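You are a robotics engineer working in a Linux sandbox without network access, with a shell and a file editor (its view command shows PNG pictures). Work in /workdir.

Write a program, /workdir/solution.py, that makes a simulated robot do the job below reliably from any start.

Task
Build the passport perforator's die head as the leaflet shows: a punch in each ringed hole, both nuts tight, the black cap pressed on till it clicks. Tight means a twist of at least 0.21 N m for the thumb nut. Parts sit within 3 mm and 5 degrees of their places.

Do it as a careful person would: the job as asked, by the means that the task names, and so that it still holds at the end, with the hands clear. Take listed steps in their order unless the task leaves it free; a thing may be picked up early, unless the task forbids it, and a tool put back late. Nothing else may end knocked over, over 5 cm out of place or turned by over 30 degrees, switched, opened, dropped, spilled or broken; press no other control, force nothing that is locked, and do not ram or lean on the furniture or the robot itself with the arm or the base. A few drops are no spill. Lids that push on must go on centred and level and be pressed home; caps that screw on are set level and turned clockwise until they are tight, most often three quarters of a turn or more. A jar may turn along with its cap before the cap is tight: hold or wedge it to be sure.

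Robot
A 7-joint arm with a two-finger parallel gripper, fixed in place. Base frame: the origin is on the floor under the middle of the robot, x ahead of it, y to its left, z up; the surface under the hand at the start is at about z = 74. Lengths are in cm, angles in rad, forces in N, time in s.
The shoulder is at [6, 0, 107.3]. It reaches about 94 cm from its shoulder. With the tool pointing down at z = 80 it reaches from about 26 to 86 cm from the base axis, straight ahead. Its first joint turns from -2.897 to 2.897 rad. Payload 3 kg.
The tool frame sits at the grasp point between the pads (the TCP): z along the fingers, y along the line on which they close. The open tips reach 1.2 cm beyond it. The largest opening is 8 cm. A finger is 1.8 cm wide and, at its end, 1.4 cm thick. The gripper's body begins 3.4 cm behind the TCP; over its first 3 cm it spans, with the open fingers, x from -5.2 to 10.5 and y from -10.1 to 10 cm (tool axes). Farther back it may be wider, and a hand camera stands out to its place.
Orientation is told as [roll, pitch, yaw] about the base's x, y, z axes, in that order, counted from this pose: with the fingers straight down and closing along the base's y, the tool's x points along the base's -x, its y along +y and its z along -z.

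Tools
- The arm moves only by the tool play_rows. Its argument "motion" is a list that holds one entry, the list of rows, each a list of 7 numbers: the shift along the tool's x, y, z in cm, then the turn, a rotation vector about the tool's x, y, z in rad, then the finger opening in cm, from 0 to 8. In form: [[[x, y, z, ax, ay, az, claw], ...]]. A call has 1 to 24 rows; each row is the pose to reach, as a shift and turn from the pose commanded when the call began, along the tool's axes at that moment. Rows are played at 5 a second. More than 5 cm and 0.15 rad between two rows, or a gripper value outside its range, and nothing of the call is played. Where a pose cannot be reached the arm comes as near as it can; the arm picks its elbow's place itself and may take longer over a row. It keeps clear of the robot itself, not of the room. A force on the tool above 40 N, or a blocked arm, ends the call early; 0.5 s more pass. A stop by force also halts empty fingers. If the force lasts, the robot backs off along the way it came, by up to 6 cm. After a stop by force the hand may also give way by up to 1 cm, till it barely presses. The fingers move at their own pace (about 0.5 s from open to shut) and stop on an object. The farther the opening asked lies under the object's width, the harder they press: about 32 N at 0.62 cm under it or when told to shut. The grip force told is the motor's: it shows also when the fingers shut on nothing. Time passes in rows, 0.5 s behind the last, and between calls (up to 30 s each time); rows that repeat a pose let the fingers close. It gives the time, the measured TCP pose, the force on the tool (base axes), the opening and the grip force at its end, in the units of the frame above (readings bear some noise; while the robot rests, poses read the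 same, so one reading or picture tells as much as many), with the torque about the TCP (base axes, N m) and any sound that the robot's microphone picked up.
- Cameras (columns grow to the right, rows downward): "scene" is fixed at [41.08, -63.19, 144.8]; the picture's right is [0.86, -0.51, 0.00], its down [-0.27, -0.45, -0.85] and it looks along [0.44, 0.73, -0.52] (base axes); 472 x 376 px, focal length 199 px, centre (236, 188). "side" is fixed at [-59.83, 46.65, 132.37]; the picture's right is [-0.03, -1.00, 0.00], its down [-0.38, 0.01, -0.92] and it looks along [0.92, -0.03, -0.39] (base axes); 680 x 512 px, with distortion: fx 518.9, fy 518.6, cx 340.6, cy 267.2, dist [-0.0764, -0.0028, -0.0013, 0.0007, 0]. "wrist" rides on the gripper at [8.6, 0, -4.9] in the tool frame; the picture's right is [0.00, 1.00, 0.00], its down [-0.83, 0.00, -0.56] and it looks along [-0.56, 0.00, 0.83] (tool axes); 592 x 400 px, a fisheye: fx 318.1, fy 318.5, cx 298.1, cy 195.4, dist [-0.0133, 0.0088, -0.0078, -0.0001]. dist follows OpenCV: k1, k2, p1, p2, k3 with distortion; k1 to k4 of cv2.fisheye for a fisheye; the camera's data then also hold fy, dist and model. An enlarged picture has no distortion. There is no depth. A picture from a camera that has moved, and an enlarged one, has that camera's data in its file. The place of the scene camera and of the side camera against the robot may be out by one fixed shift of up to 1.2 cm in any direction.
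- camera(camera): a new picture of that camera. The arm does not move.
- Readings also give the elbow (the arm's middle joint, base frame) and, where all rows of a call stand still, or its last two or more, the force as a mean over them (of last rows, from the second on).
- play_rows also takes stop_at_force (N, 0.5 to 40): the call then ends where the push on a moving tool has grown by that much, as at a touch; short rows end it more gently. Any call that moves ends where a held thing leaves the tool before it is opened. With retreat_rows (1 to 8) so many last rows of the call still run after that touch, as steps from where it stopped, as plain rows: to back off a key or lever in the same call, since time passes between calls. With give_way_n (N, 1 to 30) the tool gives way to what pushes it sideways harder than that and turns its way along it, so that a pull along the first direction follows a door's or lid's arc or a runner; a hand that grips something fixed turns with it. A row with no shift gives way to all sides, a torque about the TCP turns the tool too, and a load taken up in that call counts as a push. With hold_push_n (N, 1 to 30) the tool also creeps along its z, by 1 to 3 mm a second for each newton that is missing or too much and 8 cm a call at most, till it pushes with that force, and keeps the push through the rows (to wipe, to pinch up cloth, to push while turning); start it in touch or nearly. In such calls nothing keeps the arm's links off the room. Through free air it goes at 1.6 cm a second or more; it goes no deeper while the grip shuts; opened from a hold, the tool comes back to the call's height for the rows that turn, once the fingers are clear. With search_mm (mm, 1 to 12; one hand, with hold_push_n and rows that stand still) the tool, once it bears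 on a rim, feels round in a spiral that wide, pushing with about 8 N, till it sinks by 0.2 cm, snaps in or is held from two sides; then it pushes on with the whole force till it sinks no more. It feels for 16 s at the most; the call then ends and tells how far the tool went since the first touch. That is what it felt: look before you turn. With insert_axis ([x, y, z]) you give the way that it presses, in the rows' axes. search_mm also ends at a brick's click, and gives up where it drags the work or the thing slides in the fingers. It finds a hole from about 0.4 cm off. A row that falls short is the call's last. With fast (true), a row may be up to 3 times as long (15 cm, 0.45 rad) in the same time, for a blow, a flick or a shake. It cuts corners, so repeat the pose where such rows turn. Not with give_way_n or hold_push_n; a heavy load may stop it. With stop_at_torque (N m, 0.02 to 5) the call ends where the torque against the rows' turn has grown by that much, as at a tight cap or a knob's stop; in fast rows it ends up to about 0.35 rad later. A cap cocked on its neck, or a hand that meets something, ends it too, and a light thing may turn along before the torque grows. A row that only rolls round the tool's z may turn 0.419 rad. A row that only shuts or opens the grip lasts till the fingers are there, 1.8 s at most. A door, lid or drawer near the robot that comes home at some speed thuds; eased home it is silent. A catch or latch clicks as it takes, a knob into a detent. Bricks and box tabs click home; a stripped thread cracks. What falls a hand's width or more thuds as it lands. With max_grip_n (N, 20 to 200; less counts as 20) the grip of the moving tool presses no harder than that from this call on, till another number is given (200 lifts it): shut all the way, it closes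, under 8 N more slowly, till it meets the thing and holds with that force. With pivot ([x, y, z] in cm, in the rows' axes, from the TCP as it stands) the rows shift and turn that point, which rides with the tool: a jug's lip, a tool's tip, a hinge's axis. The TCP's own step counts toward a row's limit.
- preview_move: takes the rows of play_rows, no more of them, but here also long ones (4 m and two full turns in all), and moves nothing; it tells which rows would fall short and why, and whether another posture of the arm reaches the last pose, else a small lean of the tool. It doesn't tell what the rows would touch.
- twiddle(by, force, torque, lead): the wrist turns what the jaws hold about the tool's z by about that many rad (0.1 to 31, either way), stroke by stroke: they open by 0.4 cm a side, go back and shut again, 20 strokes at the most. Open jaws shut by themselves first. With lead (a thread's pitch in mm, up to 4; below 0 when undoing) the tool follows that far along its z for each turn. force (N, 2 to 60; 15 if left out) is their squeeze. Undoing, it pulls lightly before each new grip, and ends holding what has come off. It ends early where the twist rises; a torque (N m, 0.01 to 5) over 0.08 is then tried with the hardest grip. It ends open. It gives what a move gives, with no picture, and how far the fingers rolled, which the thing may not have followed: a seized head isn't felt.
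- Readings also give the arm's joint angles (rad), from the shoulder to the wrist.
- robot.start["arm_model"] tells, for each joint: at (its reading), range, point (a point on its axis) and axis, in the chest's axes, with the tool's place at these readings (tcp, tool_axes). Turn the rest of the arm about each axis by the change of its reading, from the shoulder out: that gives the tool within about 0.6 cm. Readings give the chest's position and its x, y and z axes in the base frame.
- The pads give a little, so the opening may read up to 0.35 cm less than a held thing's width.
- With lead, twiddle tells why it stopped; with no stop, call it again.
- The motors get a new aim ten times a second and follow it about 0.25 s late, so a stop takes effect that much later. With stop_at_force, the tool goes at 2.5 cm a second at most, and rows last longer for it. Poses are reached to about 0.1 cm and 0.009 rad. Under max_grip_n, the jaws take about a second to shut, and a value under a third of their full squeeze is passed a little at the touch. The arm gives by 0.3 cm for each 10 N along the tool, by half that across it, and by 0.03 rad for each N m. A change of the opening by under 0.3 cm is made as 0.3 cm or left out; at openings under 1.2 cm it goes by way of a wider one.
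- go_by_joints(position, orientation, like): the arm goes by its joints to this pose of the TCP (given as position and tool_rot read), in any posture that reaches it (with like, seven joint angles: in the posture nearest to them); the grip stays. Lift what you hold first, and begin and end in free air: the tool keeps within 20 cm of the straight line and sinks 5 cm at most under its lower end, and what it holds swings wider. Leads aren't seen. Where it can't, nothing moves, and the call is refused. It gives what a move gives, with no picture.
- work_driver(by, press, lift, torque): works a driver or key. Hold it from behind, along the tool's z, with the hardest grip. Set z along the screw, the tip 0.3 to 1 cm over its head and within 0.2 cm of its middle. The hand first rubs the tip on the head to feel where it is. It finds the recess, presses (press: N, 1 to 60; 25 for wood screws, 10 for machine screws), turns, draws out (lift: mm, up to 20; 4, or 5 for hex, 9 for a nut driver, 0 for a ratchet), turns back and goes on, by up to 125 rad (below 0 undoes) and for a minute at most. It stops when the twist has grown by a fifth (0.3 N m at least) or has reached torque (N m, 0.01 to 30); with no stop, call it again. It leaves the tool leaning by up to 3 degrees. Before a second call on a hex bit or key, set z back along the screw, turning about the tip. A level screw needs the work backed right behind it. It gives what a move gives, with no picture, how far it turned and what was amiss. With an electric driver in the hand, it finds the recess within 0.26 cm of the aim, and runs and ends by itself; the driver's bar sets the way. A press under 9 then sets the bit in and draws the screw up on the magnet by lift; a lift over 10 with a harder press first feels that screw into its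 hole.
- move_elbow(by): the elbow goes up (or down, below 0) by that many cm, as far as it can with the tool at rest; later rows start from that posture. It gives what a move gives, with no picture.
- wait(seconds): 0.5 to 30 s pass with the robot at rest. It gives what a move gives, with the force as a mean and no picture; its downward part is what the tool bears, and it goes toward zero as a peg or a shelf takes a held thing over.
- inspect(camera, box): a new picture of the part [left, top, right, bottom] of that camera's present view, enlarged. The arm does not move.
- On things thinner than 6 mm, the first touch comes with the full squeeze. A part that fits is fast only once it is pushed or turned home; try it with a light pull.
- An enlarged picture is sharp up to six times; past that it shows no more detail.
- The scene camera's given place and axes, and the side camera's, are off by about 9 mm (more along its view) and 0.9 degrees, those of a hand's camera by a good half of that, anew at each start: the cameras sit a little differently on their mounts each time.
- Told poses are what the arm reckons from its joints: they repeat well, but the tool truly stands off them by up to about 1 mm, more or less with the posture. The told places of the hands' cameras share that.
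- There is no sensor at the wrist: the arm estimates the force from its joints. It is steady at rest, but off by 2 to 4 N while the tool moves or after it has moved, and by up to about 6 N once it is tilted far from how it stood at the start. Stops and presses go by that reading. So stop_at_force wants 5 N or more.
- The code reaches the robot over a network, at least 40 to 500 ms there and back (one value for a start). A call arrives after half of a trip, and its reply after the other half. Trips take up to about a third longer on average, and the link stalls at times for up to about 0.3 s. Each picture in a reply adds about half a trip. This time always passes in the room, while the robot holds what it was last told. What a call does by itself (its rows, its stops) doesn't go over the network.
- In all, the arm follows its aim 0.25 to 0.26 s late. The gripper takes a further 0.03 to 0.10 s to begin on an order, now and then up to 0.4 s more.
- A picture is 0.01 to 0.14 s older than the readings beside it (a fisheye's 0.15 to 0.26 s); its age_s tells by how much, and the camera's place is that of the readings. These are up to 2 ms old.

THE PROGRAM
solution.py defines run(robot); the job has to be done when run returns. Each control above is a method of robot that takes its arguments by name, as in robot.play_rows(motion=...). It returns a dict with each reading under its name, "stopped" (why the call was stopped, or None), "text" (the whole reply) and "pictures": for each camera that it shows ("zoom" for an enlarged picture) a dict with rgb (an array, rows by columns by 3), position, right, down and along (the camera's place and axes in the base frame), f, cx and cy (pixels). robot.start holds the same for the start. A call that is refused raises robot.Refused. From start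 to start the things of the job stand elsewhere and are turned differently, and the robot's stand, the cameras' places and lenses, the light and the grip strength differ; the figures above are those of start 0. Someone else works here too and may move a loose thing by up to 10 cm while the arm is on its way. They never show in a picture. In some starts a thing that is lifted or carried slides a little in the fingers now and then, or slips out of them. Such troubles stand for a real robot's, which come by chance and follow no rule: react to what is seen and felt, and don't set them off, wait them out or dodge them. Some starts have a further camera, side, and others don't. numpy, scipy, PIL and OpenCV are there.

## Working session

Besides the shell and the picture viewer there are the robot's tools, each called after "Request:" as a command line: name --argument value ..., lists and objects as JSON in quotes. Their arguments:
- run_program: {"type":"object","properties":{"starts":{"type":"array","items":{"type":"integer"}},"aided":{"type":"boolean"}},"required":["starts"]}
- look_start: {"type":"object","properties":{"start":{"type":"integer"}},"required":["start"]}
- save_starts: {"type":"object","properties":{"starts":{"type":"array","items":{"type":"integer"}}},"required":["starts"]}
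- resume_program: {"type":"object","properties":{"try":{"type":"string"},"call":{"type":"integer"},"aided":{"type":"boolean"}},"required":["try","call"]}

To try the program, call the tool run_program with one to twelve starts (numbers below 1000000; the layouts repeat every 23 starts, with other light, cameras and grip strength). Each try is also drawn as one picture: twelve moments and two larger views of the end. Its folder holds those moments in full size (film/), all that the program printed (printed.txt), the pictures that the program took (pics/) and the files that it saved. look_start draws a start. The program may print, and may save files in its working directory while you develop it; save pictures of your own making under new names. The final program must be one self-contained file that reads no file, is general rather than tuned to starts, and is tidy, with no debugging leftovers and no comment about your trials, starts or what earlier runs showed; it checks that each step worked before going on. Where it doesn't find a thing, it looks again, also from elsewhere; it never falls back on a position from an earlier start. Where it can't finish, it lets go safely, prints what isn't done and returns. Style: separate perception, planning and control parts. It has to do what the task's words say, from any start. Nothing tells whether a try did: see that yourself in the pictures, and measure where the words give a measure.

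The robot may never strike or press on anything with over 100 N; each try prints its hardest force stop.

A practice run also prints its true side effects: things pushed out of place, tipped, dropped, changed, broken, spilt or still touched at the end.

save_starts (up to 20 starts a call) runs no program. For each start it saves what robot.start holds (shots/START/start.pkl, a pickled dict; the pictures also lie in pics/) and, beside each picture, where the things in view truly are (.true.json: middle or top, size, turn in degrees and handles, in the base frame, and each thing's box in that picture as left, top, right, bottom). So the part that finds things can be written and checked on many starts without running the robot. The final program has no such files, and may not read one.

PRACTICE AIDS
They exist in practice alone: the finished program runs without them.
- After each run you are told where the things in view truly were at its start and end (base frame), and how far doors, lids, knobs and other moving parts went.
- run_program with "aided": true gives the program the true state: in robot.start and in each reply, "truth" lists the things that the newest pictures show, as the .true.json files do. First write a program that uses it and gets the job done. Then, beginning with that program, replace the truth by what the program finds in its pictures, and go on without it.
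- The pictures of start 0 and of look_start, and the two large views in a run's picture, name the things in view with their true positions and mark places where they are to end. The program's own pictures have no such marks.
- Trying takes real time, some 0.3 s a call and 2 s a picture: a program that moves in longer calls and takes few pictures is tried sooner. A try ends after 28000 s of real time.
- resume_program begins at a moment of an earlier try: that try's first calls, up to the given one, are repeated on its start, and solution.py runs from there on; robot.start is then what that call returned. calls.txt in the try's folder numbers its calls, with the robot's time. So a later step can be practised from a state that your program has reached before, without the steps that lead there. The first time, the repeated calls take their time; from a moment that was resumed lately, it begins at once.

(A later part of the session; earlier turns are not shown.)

View /workdir/tmp/a.png

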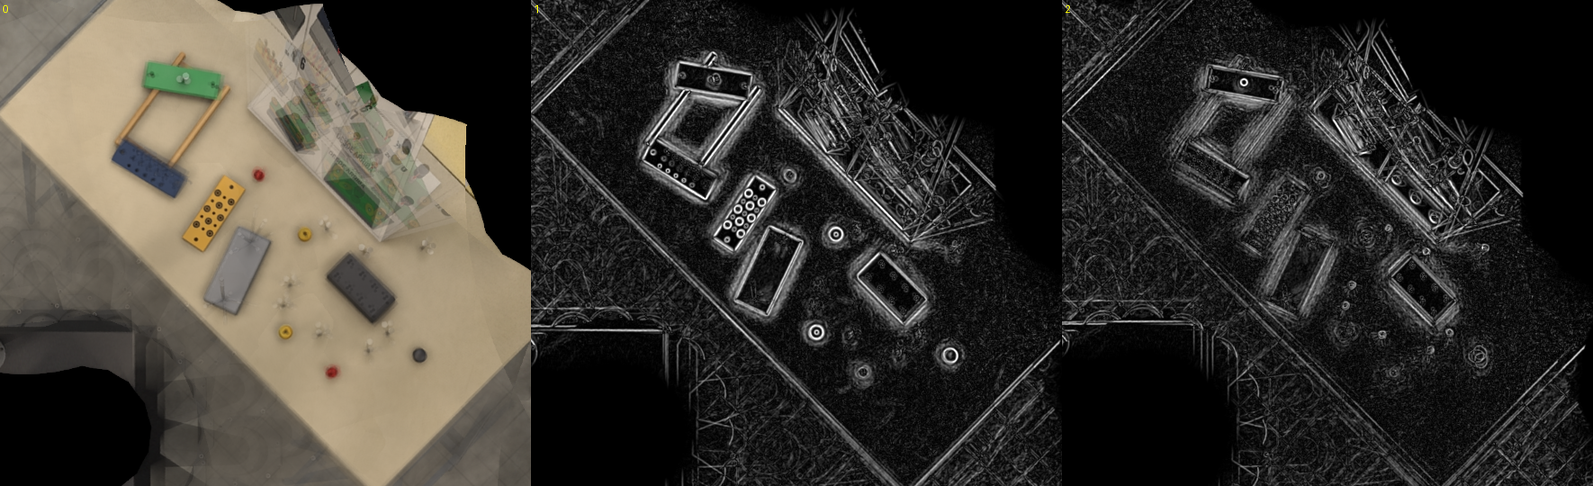

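```bash
cd /workdir; ls; ls src dev tmp runs; cat src/10_geometry.py src/20_parts.py
```

```text
dev
pics
runs
shots
solution.py
src
start0
tmp
dev:
__pycache__
data.py
lib.py
m0.py
rec.py
x1.py
xlib.py

runs:
002_start1
004_start0
005_start0
006_start0
007_start0
008_start0
009_start0
010_start0
011_start0
012_start0
013_start0
014_start0
015_start0
015_start1
015_start2
015_start3
015_start4
015_start5
015_start6
015_start7
016_start10
016_start11
016_start12
016_start13
016_start14
016_start15
016_start16
016_start17
016_start18
016_start19
016_start8
016_start9
017_start20
017_start21
017_start22

src:
10_geometry.py
20_parts.py
30_views.py
35_fit.py
40_detect.py
50_kinematics.py

tmp:
F.pkl
P.pkl
a.png
b.png
cal0.pkl
cal1.pkl
cal10.pkl
cal11.pkl
cal12.pkl
cal13.pkl
cal14.pkl
cal15.pkl
cal16.pkl
cal17.pkl
cal18.pkl
cal19.pkl
cal2.pkl
cal20.pkl
cal21.pkl
cal22.pkl
cal3.pkl
cal4.pkl
cal5.pkl
cal6.pkl
cal7.pkl
cal8.pkl
cal9.pkl
cap.png
collect.py
lay.py
mont.py
nut.png
punch.png
shoe.png
spring.png
t1.py
t2.py
t3.py
t4.py
t5.py
import itertools
from dataclasses import dataclass, field

import cv2
import numpy as np
from scipy.ndimage import gaussian_filter1d, maximum_filter
from scipy.optimize import least_squares
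from scipy.spatial.transform import Rotation

# =====================================================================================
# Geometry (cm, rad)
# =====================================================================================

UP = np.array([0.0, 0.0, 1.0])
FINGERS_DOWN = np.diag([-1.0, 1.0, -1.0])


def turn(vector):
    """The rotation matrix of a rotation vector."""
    return cv2.Rodrigues(np.asarray(vector, float))[0]


def turn_vector(matrix):
    return Rotation.from_matrix(matrix).as_rotvec()


def unit(vectors):
    return vectors / (np.linalg.norm(vectors, axis=-1, keepdims=True) + 1e-12)


def wrap(angle, middle=0.0, period=2 * np.pi):
    return (angle - middle + period / 2) % period - period / 2 + middle


class Pose:
    """A rigid transform; calling it maps points."""

    def __init__(self, p=(0, 0, 0), R=None):
        self.p = np.array(p, float)
        self.R = np.eye(3) if R is None else np.array(R, float)

    @classmethod
    def of(cls, vector):
        """From a shift and a rotation vector."""
        return cls(vector[:3], turn(vector[3:6]))

    @classmethod
    def level(cls, x, y, z, yaw=0.0):
        return cls((x, y, z), turn(yaw * UP))

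    def __matmul__(self, other):
        return Pose(self(other.p), self.R @ other.R)

    def __call__(self, points):
        return np.asarray(points) @ self.R.T + self.p

    def inverse(self):
        return Pose(-self.R.T @ self.p, self.R.T)

    def shifted(self, shift):
        return Pose(self.p + shift, self.R)

    def raised(self, height):
        return self.shifted(height * UP)

    def nudged(self, vector):
        """Shifted and turned about its own origin, along the parent frame's axes."""
        return Pose(self.p + vector[:3], turn(vector[3:6]) @ self.R)

    def toward(self, other, share):
        step = np.r_[other.p - self.p, turn_vector(other.R @ self.R.T)]
        return self.nudged(step * share)

    def distance(self, other):
        return np.linalg.norm(self.p - other.p)

    def angle(self, other):
        return np.arccos(np.clip((np.trace(self.R.T @ other.R) - 1) / 2, -1, 1))

    @property
    def yaw(self):
        return np.arctan2(self.R[1, 0], self.R[0, 0])

    @property
    def tilt(self):
        return np.arccos(np.clip(self.R[2, 2], -1, 1))


def hand_axes(yaw, pitch=0.0, roll=0.0):
    """Tool axes; at yaw 0 the camera is on the -x side, and a pitch above 0 lifts it."""
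    return turn(yaw * UP) @ turn((roll, pitch, 0)) @ FINGERS_DOWN


def hand_angles(axes):
    """Yaw, pitch and roll of tool axes: the inverse of hand_axes."""
    m = axes @ FINGERS_DOWN
    yaw = np.arctan2(m[1, 0] - m[0, 1], m[0, 0] + m[1, 1])
    roll, pitch, _ = turn_vector(turn(-yaw * UP) @ m)
    return yaw, pitch, roll


# =====================================================================================
# The parts and the hand: solids for planning, edges for seeing
# =====================================================================================

TABLE = 74.0


def crossing(points, rays, axis, low, high):
    """Where rays enter and leave the layer between two values of one coordinate."""
    slope = np.where(abs(rays[:, axis]) < 1e-9, 1e-9, rays[:, axis])
    a, b = (low - points[:, axis]) / slope, (high - points[:, axis]) / slope
    return np.minimum(a, b), np.maximum(a, b)


class Box:
    """A solid with faces along the axes."""

    def __init__(self, xs, ys, zs):
        self.low, self.high = np.sort([xs, ys, zs], axis=1).T.astype(float)

    def grown(self, margin):
        return Box(*np.c_[self.low - margin, self.high + margin])

    def corners(self):
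        return np.array(list(itertools.product(*zip(self.low, self.high))))

    def surface(self, spacing):
        ticks = [np.linspace(a, b, int((b - a) / spacing) + 2) for a, b in zip(self.low, self.high)]
        grid = np.stack(np.meshgrid(*ticks), -1).reshape(-1, 3)
        return grid[((grid == self.low) | (grid == self.high)).any(1)]

    def blocks(self, points, rays, margin):
        layers = np.array([crossing(points, rays, k, self.low[k] - margin, self.high[k] + margin) for k in range(3)])
        return np.maximum(layers[:, 0].max(0), 0) < np.minimum(layers[:, 1].min(0), 1)

    def silhouette(self, eye):
        return []


class Cylinder:
    """An upright solid cylinder."""

    def __init__(self, radius, bottom, top, x=0.0, y=0.0):
        self.radius, self.bottom, self.top, self.centre = radius, bottom, top, np.array([x, y])

    def surface(self, spacing):
        rings = [(self.radius, z) for z in np.linspace(self.bottom, self.top, int((self.top - self.bottom) / spacing) + 2)]
        rings += [(r, z) for r in np.arange(0, self.radius, spacing) for z in (self.bottom, self.top)]
        return np.vstack([circle(r, z, *self.centre, count=int(9 * r / spacing) + 2)[0] for r, z in rings])

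    def blocks(self, points, rays, margin):
        enter, leave = crossing(points, rays, 2, self.bottom - margin, self.top + margin)
        off, flat = points[:, :2] - self.centre, rays[:, :2]
        a, b = (flat * flat).sum(1) + 1e-12, (off * flat).sum(1)
        root = np.sqrt(np.maximum(b * b - a * ((off * off).sum(1) - (self.radius + margin) ** 2), 0))
        return np.maximum(np.maximum(enter, (-b - root) / a), 0) < np.minimum(np.minimum(leave, (root - b) / a), 1)

    def silhouette(self, eye):
        off = eye[:2] - self.centre
        side = np.arccos(min(1, self.radius / (np.linalg.norm(off) + 1e-9)))
        lines = []
        for angle in np.arctan2(off[1], off[0]) + np.array([-side, side]):
            x, y = self.centre + self.radius * np.array([np.cos(angle), np.sin(angle)])
            lines.append(line((x, y, self.bottom), (x, y, self.top), 0.16))
        return lines


def circle(radius, z, x=0.0, y=0.0, count=None):
    """Points on a level circle, and its direction at each."""
    angles = np.linspace(0, 2 * np.pi, count or int(8 + 24 * radius), endpoint=False)
    cos, sin = np.cos(angles), np.sin(angles)
    return np.c_[x + radius * cos, y + radius * sin, z + 0 * cos], np.c_[-sin, cos, 0 * cos]


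def line(start, end, spacing=0.4):
    """Points on a line, and its direction at each."""
    start, span = np.array(start, float), np.subtract(end, start)
    count = int(np.linalg.norm(span) / spacing) + 1
    return start + span * (np.arange(count)[:, None] + 0.5) / count, np.tile(unit(span), (count, 1))


def rectangle(half_x, half_y, z, x=0.0, y=0.0):
    corners = [(x + i * half_x, y + j * half_y, z) for i, j in ((1, 1), (-1, 1), (-1, -1), (1, -1))]
    return [line(corners[k - 1], corners[k]) for k in range(4)]


def joined(curves):
    return np.vstack([points for points, _ in curves]), np.vstack([ways for _, ways in curves])


class Shape:
    """A kind of thing, with its origin in the middle of its underside.

    `top` are the edges that show from above, `edges` the further ones; `paint` tells how well
    colours suit it, as a number from 0 to 1.
    """

    def __init__(self, name, solids, top=(), edges=(), paint=None, spacing=0.4, count=1):
        self.name, self.solids, self.paint, self.count = name, solids, paint, count
        self.top, self.edges = list(top), list(top) + list(edges)
        self.cloud = np.vstack([solid.surface(spacing) for solid in solids])
        self.bounds = Box(*np.c_[self.cloud.min(0), self.cloud.max(0)])
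        self.height = self.bounds.high[2]
        self.radius = np.linalg.norm(self.cloud[:, :2], axis=1).max()
        self.round = all(isinstance(solid, Cylinder) for solid in solids)

    def blocks(self, points, eye, margin):
        return np.any([solid.blocks(points, eye - points, margin) for solid in self.solids], axis=0)

    def outline(self, eye):
        """The edge points that show from an eye, and the edges' directions."""
        points, ways = joined(self.edges + [curve for solid in self.solids for curve in solid.silhouette(eye)])
        seen = ~self.blocks(points, eye, -0.012)
        return points[seen], ways[seen]


@dataclass(eq=False)
class Thing:
    shape: Shape
    pose: Pose

    @property
    def middle(self):
        return self.pose(UP * self.shape.height / 2)

    def cloud(self):
        return self.pose(self.shape.cloud)

    def hides(self, points, eye, margin=-0.012):
        back = self.pose.inverse()
        return self.shape.blocks(back(points), back(eye), margin)


def ramp(value, low, high):
    return np.clip((value - low) / (high - low), 0, 1)


def tinted(strong, weak, low, high):
    """A paint in which one colour channel outweighs another by a ratio."""
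    return lambda rgb: ramp((rgb[..., strong] + 8.0) / (rgb[..., weak] + 8.0), low, high)


def dark(rgb):
    return ramp(rgb.max(-1), 150, 110) * ramp(np.ptp(rgb, axis=-1), 50, 30)


POSTS = (-7.0, 7.0)
POST_TOP = 9.0
PLATE_LENGTH, PLATE_WIDTH = 16.6, 5.6
HOLES = [(2.1 * i, 1.8 * j) for i in range(-2, 3) for j in (-1, 0, 1)]
RINGED_HOLES = [(2.1 * i, 1.8 * j) for i in range(-2, 3) for j in (-1, 0, 1) if (i + j) % 2]


def plate(name, thickness, paint, top=(), edges=(), solids=()):
    half_x, half_y = PLATE_LENGTH / 2, PLATE_WIDTH / 2
    top = [*rectangle(half_x, half_y, thickness), *(circle(0.445, thickness, x) for x in POSTS), *top]
    body = Box((-half_x, half_x), (-half_y, half_y), (0, thickness))
    return Shape(name, [body, *solids], top, [*rectangle(half_x, half_y, 0), *edges], paint)


SHOE = Shape("die shoe",
             [Box((-8.97, 8.97), (-3.97, 3.97), (0, 1.8)), *(Cylinder(0.39, 1.8, 8.85, x) for x in POSTS)],
             rectangle(8.97, 3.97, 1.8),
             [*rectangle(8.97, 3.97, 0), *(circle(r, z, x) for x in POSTS for r, z in ((0.39, 1.8), (0.39, 8.85), (0.3, POST_TOP)))])
DIE_PLATE = plate("die plate", 0.6, tinted(2, 0, 0.95, 1.2), [circle(0.325, 0.6, *hole) for hole in HOLES])
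HOLDER = plate("punch holder", 1.0, tinted(0, 2, 1.7, 2.2),
               [circle(0.754 if hole in RINGED_HOLES else 0.325, 1.0, *hole) for hole in HOLES],
               [circle(r, 1.0, *hole) for hole in RINGED_HOLES for r in (0.325, 0.462)])
BACKING_PLATE = plate("backing plate", 0.6, tinted(1, 0, 1.05, 1.35), edges=[circle(0.8, 0.6), circle(0.8, 1.55), circle(0.65, 1.7)],
                      solids=[Cylinder(0.8, 0.6, 1.55)])
SPRING = Shape("spring", [Cylinder(1.0, 0, 2.5)], [circle(1.0, 2.5), circle(0.45, 2.5)], [circle(1.0, 0)],
               tinted(0, 1, 1.4, 1.9), count=2)
PUNCH = Shape("punch", [Cylinder(0.3, 0, 2.8), Cylinder(0.64, 2.8, 3.8)], [circle(0.62, 3.8)], [circle(0.64, 2.8)], count=8)
NUT = Shape("thumb nut", [Cylinder(0.8, 0, 0.5), Cylinder(1.39, 0.5, 1.5)], [circle(1.39, 1.5), circle(0.425, 1.5)],
            [circle(1.39, 0.5)], tinted(0, 2, 1.5, 2.0), count=2)
CAP = Shape("cap", [Cylinder(1.4, 0, 1.6), Cylinder(0.6, 1.6, 1.9)], [circle(1.4, 1.6)], [circle(1.4, 0)], dark)

BLOCK = Shape("punch block", [Box((-7.2, 7.2), (-3.6, 3.6), (0, 2.4))],
              [*rectangle(7.2, 3.6, 2.4), *(circle(0.33, 2.4, x, y) for x in (-5.4, -1.8, 1.8, 5.4) for y in (-2, 2))],
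              rectangle(7.2, 3.6, 0), dark, 0.6)
REST = Shape("plate rest",
             [*(Box((x - 0.6, x + 0.6), (-12.5, 12.5), (0, 1.4)) for x in (-6.2, 6.2)),
              *(Box((-5.6, 5.6), (y - 0.8, y + 0.8), (0, 0.6)) for y in (-10.5, 10.5))],
             [*rectangle(0.6, 12.5, 1.4, -6.2), *rectangle(0.6, 12.5, 1.4, 6.2)],
             [*rectangle(5.6, 0.8, 0.6, 0, -10.5), *rectangle(5.6, 0.8, 0.6, 0, 10.5)])
LEAFLET_LEAN = np.radians(30)
LEAFLET = Shape("leaflet", [Box((-21, 21), (0, 0.4), (0.5, 30.5))], [],
                [line((-21, 0, 0.5), (21, 0, 0.5), 1), *(line((x, 0, 0.5), (x, 0, 24), 0.5) for x in (-21, 21))], spacing=1.2)

PLATES = (DIE_PLATE, HOLDER, BACKING_PLATE)
SMALL_PARTS = (SPRING, NUT, CAP, PUNCH)


def finger_boxes(gap):
    """The fingers in the tool's frame at an opening; the tips come first."""
    steps = [(0.9, 0.0, 1.45, -0.6, 1.2), (1.0, 0.3, 2.0, -1.4, -0.6), (1.1, 0.3, 2.8, -3.4, -1.4)]
    return [Box((-half, half), (side * (gap / 2 + inner), side * (gap / 2 + outer)), (top, bottom))
            for half, inner, outer, top, bottom in steps for side in (-1, 1)]


HAND_BOXES = [Box((-2.2, 2.2), (-10.2, 10.2), (-5.2, -3.4)), Box((-3.3, 3.3), (-10.4, 10.4), (-10.6, -5.2)),
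              Box((-5.3, -3.0), (-3.5, 3.5), (-10.6, -5.6)), Box((7.2, 11.4), (-2.2, 2.2), (-9.2, -4.4)),
              Box((3.0, 10.0), (-2.0, 2.0), (-12.0, -7.0)), Box((-5.5, 5.5), (-5.5, 5.5), (-27.0, -10.6))]
```

```bash
cd /workdir; cat src/30_views.py src/35_fit.py src/40_detect.py
```

```text
# =====================================================================================
# Perception
# =====================================================================================


class Mount:
    """Where the wrist camera sits on the tool; calibrate() corrects it."""

    def __init__(self, tool, picture):
        axes = np.array([picture["right"], picture["down"], picture["along"]]).T
        self.nominal = tool.inverse() @ Pose(picture["position"], Rotation.from_matrix(axes).as_matrix())
        self.pose = self.nominal
        self.lens = Lens(picture)


class Lens:
    """Maps between a picture's pixels and directions in the camera's frame."""

    def __init__(self, picture):
        self.focal = np.array([picture["f"], picture.get("fy", picture["f"])])
        self.centre = np.array([picture["cx"], picture["cy"]])
        self.size = np.array(picture["rgb"].shape[1::-1])
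        self.fisheye = np.array(picture["dist"]) if picture.get("model") == "fisheye" else None

    def pixels(self, points):
        side, depth = points[..., :2], points[..., 2:]
        if self.fisheye is None:
            return side / np.maximum(depth, 1e-3) * self.focal + self.centre
        radius = np.hypot(side[..., :1], side[..., 1:]) + 1e-9
        angle = np.minimum(np.arctan2(radius, depth), 1.4)
        bent = angle * np.polyval([*self.fisheye[::-1], 1], angle * angle)
        return side * (bent / radius) * self.focal + self.centre

    def rays(self, pixels):
        flat = (pixels - self.centre) / self.focal
        if self.fisheye is not None:
            flat = cv2.fisheye.undistortPoints(flat[None], np.eye(3), self.fisheye)[0]
        return unit(np.c_[flat, np.ones(len(flat))])

    def covers(self, pixels, border=3):
        return ((pixels >= border) & (pixels < self.size - 1 - border)).all(-1)


class View:
    """A picture of the wrist camera with the hand's pose and opening."""

    def __init__(self, picture, tool, gap, mount):
        self.rgb = np.ascontiguousarray(picture["rgb"])
        self.lens = Lens(picture)
        self.tool, self.gap, self.mount = tool, gap, mount

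    @property
    def camera(self):
        return self.tool @ self.mount.pose

    def pixels(self, points):
        return self.lens.pixels(self.camera.inverse()(points))

    def clear_of_hand(self):
        """A mask of the pixels that the fingers don't cover."""
        mask = np.ones(self.rgb.shape[:2], np.uint8)
        for box in finger_boxes(self.gap):
            outline = self.lens.pixels(self.mount.pose.inverse()(box.grown(0.25).surface(0.5)))
            cv2.fillConvexPoly(mask, cv2.convexHull(outline.astype(np.int32)), 0)
        return mask


def match_features(views):
    """Rays to the same spots in pairs of views: the two views' numbers and the two rays."""
    sift, matcher = cv2.SIFT_create(500, contrastThreshold=0.02), cv2.BFMatcher()
    found = []
    for view in views:
        keys, looks = sift.detectAndCompute(view.rgb, view.clear_of_hand())
        found.append((view.lens.rays(np.array([key.pt for key in keys]) - 0.25), looks) if len(keys) > 8 else None)
    matches = []
    for i, j in itertools.combinations(range(len(views)), 2):
        if found[i] and found[j] and 5 < views[i].camera.distance(views[j].camera) < 36:
            pairs = matcher.knnMatch(found[i][1], found[j][1], k=2)
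            matches += [(i, j, *found[i][0][best.queryIdx], *found[j][0][best.trainIdx])
                        for best, second in pairs if best.distance < 0.7 * second.distance]
    matches = np.array(matches).reshape(-1, 8)
    return matches[:, 0].astype(int), matches[:, 1].astype(int), matches[:, 2:5], matches[:, 5:]


def calibrate(mount, views):
    """Sets the mount so that matched rays meet; returns the spots where they do."""
    first, second, first_rays, second_rays = match_features(views)

    def triangulate(change):
        cameras = [view.tool @ mount.nominal @ Pose.of(change) for view in views]
        places, axes = np.array([c.p for c in cameras]), np.array([c.R for c in cameras])
        a = np.einsum("nij,nj->ni", axes[first], first_rays)
        b = np.einsum("nij,nj->ni", axes[second], second_rays)
        base, normal = places[second] - places[first], np.cross(a, b)
        spread = np.hypot(*(np.linalg.norm(np.cross(base, ray), axis=1) for ray in (a, b)))
        depth = (np.cross(base, b) * normal).sum(1) / (normal * normal).sum(1)
        miss = (base * normal).sum(1) / spread * mount.lens.focal[0]
        return miss, depth, places[first] + a * depth[:, None]

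    change = np.zeros(6)
    doubt = np.array([1, 1, 1, 0.02, 0.02, 0.02])
    for scale in (4.0, 1.2, 0.4):
        miss, depth, _ = triangulate(change)
        use = (abs(miss) < 4 * scale) & (depth > 5)
        change = least_squares(lambda c: np.r_[triangulate(c)[0][use], 0.3 * c / doubt], change,
                               loss="cauchy", f_scale=scale, x_scale=doubt).x
    mount.pose = mount.nominal @ Pose.of(change)
    miss, depth, spots = triangulate(change)
    return spots[(abs(miss) < 0.8) & (depth > 5)]


def edge_field(rgb):
    """For each pixel, how clearly an edge runs there: the doubled angle's cosine and sine."""
    smooth = cv2.GaussianBlur(rgb.astype(np.float32), (0, 0), 0.7)
    dx, dy = (cv2.Sobel(smooth, -1, *order, scale=1 / 8) for order in ((1, 0), (0, 1)))
    total = np.ones((1, 3), np.float32)
    xx, yy, xy = (cv2.transform(product, total) for product in (dx * dx, dy * dy, dx * dy))
    level = 2 * cv2.GaussianBlur(xx + yy, (0, 0), 2.0) + 12.0
    return cv2.merge([(xx - yy) / level, 2 * xy / level])


def sample(image, pixels, method=cv2.INTER_LINEAR):
    """The image's values at a table of pixels."""
    return cv2.remap(image, pixels.astype(np.float32), None, method)


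class Sighting:
    """A thing's edges as one view would show them, less what the hand and other things hide."""

    def __init__(self, view, shape, pose, others):
        self.view, self.pose = view, pose
        eye = view.camera.p
        points, ways = shape.outline(pose.inverse()(eye))
        world = pose(points)
        seen = view.lens.covers(view.pixels(world)) & ~hidden_by_hand(world, view.tool, view.gap, view.mount)
        for other in others:
            if other.pose.distance(pose) < other.shape.radius + shape.radius + 12:
                seen &= ~other.hides(world, eye)
        self.share = seen.mean()
        self.points = points[seen]
        self.pixels = view.pixels(world[seen])
        self.along = unit(view.pixels(pose(self.points + 0.01 * ways[seen])) - self.pixels)
        self.across = np.c_[-self.along[:, 1], self.along[:, 0]]
        self.scale = view.lens.focal[0] / np.linalg.norm(pose(UP * shape.height / 2) - eye)

    def agreement(self, shifts, turns, blur):
        """For each nudge of the pose, the summed edge response; edges are smeared by blur (cm)."""
        back = self.view.camera.inverse()
        arms = (self.points @ self.pose.R.T) @ (back.R @ turns).transpose(0, 2, 1)
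        pixels = self.view.lens.pixels(arms + back(self.pose.p + shifts)[:, None])
        low = np.clip(self.pixels.min(0) - 4 * blur * self.scale - 12, 0, None).astype(int)
        high = (self.pixels.max(0) + 4 * blur * self.scale + 12).astype(int)
        shrink = max(1, int(blur * self.scale / 1.5))
        crop = self.view.rgb[low[1]:high[1], low[0]:high[0]]
        crop = cv2.resize(crop, None, fx=1 / shrink, fy=1 / shrink, interpolation=cv2.INTER_AREA)
        smear = max(0.5, blur * self.scale / shrink)
        field_ = cv2.GaussianBlur(edge_field(crop), (0, 0), smear) * np.hypot(1, smear / 0.9)
        found = sample(field_, (pixels - low + 0.5) / shrink - 0.5)
        x, y = self.across.T
        return np.minimum(found[..., 0] * (x * x - y * y) + found[..., 1] * (2 * x * y), 1).sum(1)

    def nearest_edges(self, reach):
        """For each point, whether the picture has an edge within reach (cm), and its pixel."""
        span = max(2.5, reach * self.scale)
        steps = np.arange(-np.ceil(span) - 3, np.ceil(span) + 3.1, 0.5)
        across = self.pixels[:, None] + steps[:, None] * self.across[:, None]
        profile = sum(sample(self.view.rgb, across + k * self.along[:, None], cv2.INTER_CUBIC).astype(np.float32)
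                      for k in (-1.5, -0.5, 0.5, 1.5)) / 4
        slope = np.linalg.norm(gaussian_filter1d(profile, 1.9, axis=1, order=1), axis=2) * 2
        before, here, after = slope[:, :-2], slope[:, 1:-1], slope[:, 2:]
        merit = ((here >= before) & (here > after) & (here > 2)) * np.sqrt(here) * np.exp(-1.4 * (steps[1:-1] / span) ** 2)
        best = np.arange(len(merit)), merit.argmax(1)
        bend = np.minimum(before[best] - 2 * here[best] + after[best], -1e-6)
        offsets = steps[1:-1][best[1]] + 0.25 * (before[best] - after[best]) / bend
        return merit[best] > 0, self.pixels + offsets[:, None] * self.across


def hidden_by_hand(points, tool, gap, mount):
    local = tool.inverse()(points)
    boxes = finger_boxes(gap) + HAND_BOXES[:1]
    return np.any([box.blocks(local, mount.pose.p - local, -0.03) for box in boxes], axis=0)


class Matcher:
    """Fits a shape to views. A doubt is six spreads: shifts and turns along the given axes."""

    def __init__(self, shape, views, others=(), axes=np.eye(3)):
        self.shape, self.views, self.others = shape, views, others
        self.axes = np.kron(np.eye(2), axes)

    def sightings(self, pose):
        middle = pose(UP * self.shape.height / 2)
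        near = [view for view in self.views
                if view.lens.covers(view.pixels(middle), -self.shape.radius * view.lens.focal[0] / view.camera.distance(pose))]
        found = [Sighting(view, self.shape, pose, self.others) for view in near]
        found = sorted((s for s in found if len(s.points) > 7), key=lambda s: -s.scale * s.share)
        return found[:7]

    def support(self, pose):
        """How much of the outline the views bear out, from about 0 to 1."""
        sightings = self.sightings(pose)
        total = sum(s.agreement(np.zeros((1, 3)), np.eye(3)[None], 0.03)[0] for s in sightings)
        return total / (sum(len(s.points) for s in sightings) + 5)

    def paint(self, pose):
        """How well the colour of the thing's upper face suits it."""
        if self.shape.paint is None:
            return 1.0
        points = joined(self.shape.top[:4 if not self.shape.round else 1])[0]
        points = pose(points * [0.85, 0.85, 1])
        colours = [sample(s.view.rgb, s.view.pixels(points)[None])[0] for s in self.sightings(pose)]
        return float(np.mean(self.shape.paint(np.vstack(colours).astype(float)))) if colours else 0.0

    def search(self, pose, doubt, tries=400):
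        """The best pose within a few doubts: rounds of ever closer random nudges."""
        random = np.random.default_rng(0)
        doubt = np.array(doubt, float)
        lever = max(self.shape.radius, self.shape.height / 2)
        size = max(doubt[:3].max(), lever * doubt[3:].max() / 2)
        best, share = np.zeros((1, 6)), 1.0
        while share * size > 0.05:
            centre = pose.nudged(self.axes @ best[0])
            sightings = self.sightings(centre)
            nudges = np.vstack([best, best[np.arange(tries) % len(best)] + random.normal(size=(tries, 6)) * doubt * share])
            nudges = np.clip(nudges, -3 * doubt, 3 * doubt)
            relative = (nudges - best[0]) @ self.axes.T
            turns = Rotation.from_rotvec(relative[:, 3:]).as_matrix()
            score = sum((s.agreement(relative[:, :3], turns, 0.45 * share * size + 0.03) for s in sightings), np.zeros(len(nudges)))
            best = nudges[np.argsort(-score, kind="stable")[:12]]
            share *= 0.62
        return pose.nudged(self.axes @ best[0])

    def refine(self, pose, doubt, reaches=(0.15, 0.08, 0.04)):
        """The pose that lays the outline on the nearest edges."""
        basis = self.axes * np.array(doubt, float)
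        nudge = np.zeros(6)
        for reach in reaches:
            matches = [(s, *s.nearest_edges(reach)) for s in self.sightings(pose.nudged(basis @ nudge))]
            if not matches:
                break

            def misses(amounts):
                moved = pose.nudged(basis @ amounts)
                return np.concatenate([((s.view.pixels(moved(s.points)) - edges) * s.across).sum(1)[found]
                                       / (0.3 + 0.25 * reach * s.scale) for s, found, edges in matches])

            miss = misses(nudge)
            slopes = np.array([(misses(nudge + 1e-3 * axis) - miss) / 1e-3 for axis in np.eye(6)]).T
            step = np.zeros(6)
            for _ in range(4):
                weighted = slopes.T * (0.25 / (1 + (miss + slopes @ step) ** 2))
                step = -np.linalg.solve(weighted @ slopes + np.eye(6), weighted @ miss + nudge)
            nudge += step
        return pose.nudged(basis @ nudge)

    def fit(self, pose, doubt):
        """The fitted pose and its support."""
        pose = self.refine(self.search(pose, doubt), doubt)
        return pose, self.support(pose)


class Overview:
    """The views laid over each other on level planes: edges at a plane's height coincide."""

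    CELL = 0.2
    HEIGHTS = (0.7, 1.6, 2.45, 3.7)

    def __init__(self, views, low, high):
        self.origin = np.array(low, float)
        self.size = tuple(int(n) for n in (np.array(high) - low) / self.CELL)
        self.edges = np.zeros((len(self.HEIGHTS), *self.size[::-1], 3), np.float32)
        self.colour = np.zeros((*self.size[::-1], 4), np.float32)
        for view in views:
            self.add(view)
        self.coverage = self.colour[..., 3]
        self.colour = self.colour[..., :3] / (self.coverage[..., None] + 1e-3)
        self.edges = self.edges[..., :2] / (self.edges[..., 2:] + 0.6)

    def add(self, view):
        foot, above = view.camera.p[:2], view.camera.p[2] - TABLE
        half = 300
        cell = 1.15 * above / half
        offsets = np.stack(np.meshgrid(*[np.arange(-half, half + 1, 10) * cell] * 2), -1)
        coarse = view.pixels(np.dstack([foot + offsets, np.full(offsets.shape[:2], TABLE)]))
        grid = np.stack(np.meshgrid(*[np.arange(2 * half + 1, dtype=np.float32) / 10] * 2), -1)
        pixels = sample(coarse.astype(np.float32), grid)
        plan = sample(view.rgb, pixels, cv2.INTER_CUBIC)
        weight = cv2.erode(sample(view.clear_of_hand(), pixels, cv2.INTER_NEAREST), np.ones((9, 9), np.uint8))
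        weight = weight * ramp(np.hypot(*(grid * 10 - half).T), half, 0.6 * half).astype(np.float32)
        edges = cv2.GaussianBlur(np.dstack([edge_field(plan) * weight[..., None], weight]), (0, 0), 0.7)

        def laid(image, height):
            zoom = cell * (1 - height / above) / self.CELL
            shift = (foot - self.origin) / self.CELL - zoom * half
            return cv2.warpAffine(image, np.c_[zoom * np.eye(2), shift], self.size)

        for plane, height in zip(self.edges, self.HEIGHTS):
            plane += laid(edges, height)
        self.colour += laid(np.dstack([plan * weight[..., None], weight]), 1.2)

    def response(self, curves, pose, coarseness):
        """At each cell, how well the curves' edges show, turned as in the pose and set there."""
        points, ways = joined(curves)
        points, ways = pose(points), unit((ways @ pose.R.T)[:, :2])
        half = int(abs(points[:, :2]).max() / (self.CELL * coarseness)) + 2
        kernels = np.zeros((2, 2 * half + 1, 2 * half + 1), np.float32)
        cells = points[:, :2] / (self.CELL * coarseness) + half
        for corner in itertools.product((0, 1), repeat=2):
            near = np.floor(cells).astype(int) + corner
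            share = (1 - abs(cells - near)).prod(1) / len(points)
            np.add.at(kernels[0], tuple(near.T[::-1]), share * (ways[:, 1] ** 2 - ways[:, 0] ** 2))
            np.add.at(kernels[1], tuple(near.T[::-1]), share * -2 * ways[:, 0] * ways[:, 1])
        plane = shrunk(self.edges[np.argmin(abs(np.array(self.HEIGHTS) - points[:, 2].mean()))], coarseness)
        return sum(cv2.filter2D(plane[..., k], -1, kernels[k]) for k in (0, 1)) * coarseness

    def painted(self, shape, pose, coarseness):
        """At each cell, how well the colour suits the shape, turned as in the pose and set there."""
        outline = pose(shape.cloud)[:, :2] * 0.85 / (self.CELL * coarseness)
        half = int(abs(outline).max()) + 1
        kernel = np.zeros((2 * half + 1,) * 2, np.float32)
        cv2.fillConvexPoly(kernel, cv2.convexHull(np.rint(outline + half).astype(np.int32)), 1)
        return cv2.filter2D(shape.paint(shrunk(self.colour, coarseness)).astype(np.float32), -1, kernel / kernel.sum())

    def candidates(self, shape, postures, count, taken):
        """The likeliest poses of a shape in any of the postures, away from things already found."""
        coarseness = 1 if shape.radius < 3 else 2
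        best, choice = -1, 0
        for k, (pose, curves) in enumerate(postures):
            score = self.response(curves, pose, coarseness)
            if shape.paint:
                score *= 0.15 + 0.85 * self.painted(shape, pose, coarseness)
            choice, best = np.where(score > best, k, choice), np.maximum(score, best)
        best *= shrunk(1 - self.footprints(taken), coarseness)
        rows, columns = np.nonzero((best == maximum_filter(best, 7)) & (best > 0.02))
        order = np.argsort(-best[rows, columns])[:count]
        places = self.origin + (np.c_[columns, rows][order] * coarseness + (coarseness - 1) / 2) * self.CELL
        return [postures[k][0].shifted((*place, TABLE)) for k, place in zip(choice[rows, columns][order], places)]

    def footprints(self, things):
        mask = np.zeros(self.size[::-1], np.float32)
        for thing in things:
            cells = np.rint((thing.cloud()[:, :2] - self.origin) / self.CELL).astype(np.int32)
            cv2.fillConvexPoly(mask, cv2.convexHull(cells), 1)
        return mask


def shrunk(image, factor):
    return image if factor == 1 else cv2.resize(image, None, fx=1 / factor, fy=1 / factor, interpolation=cv2.INTER_AREA)
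```

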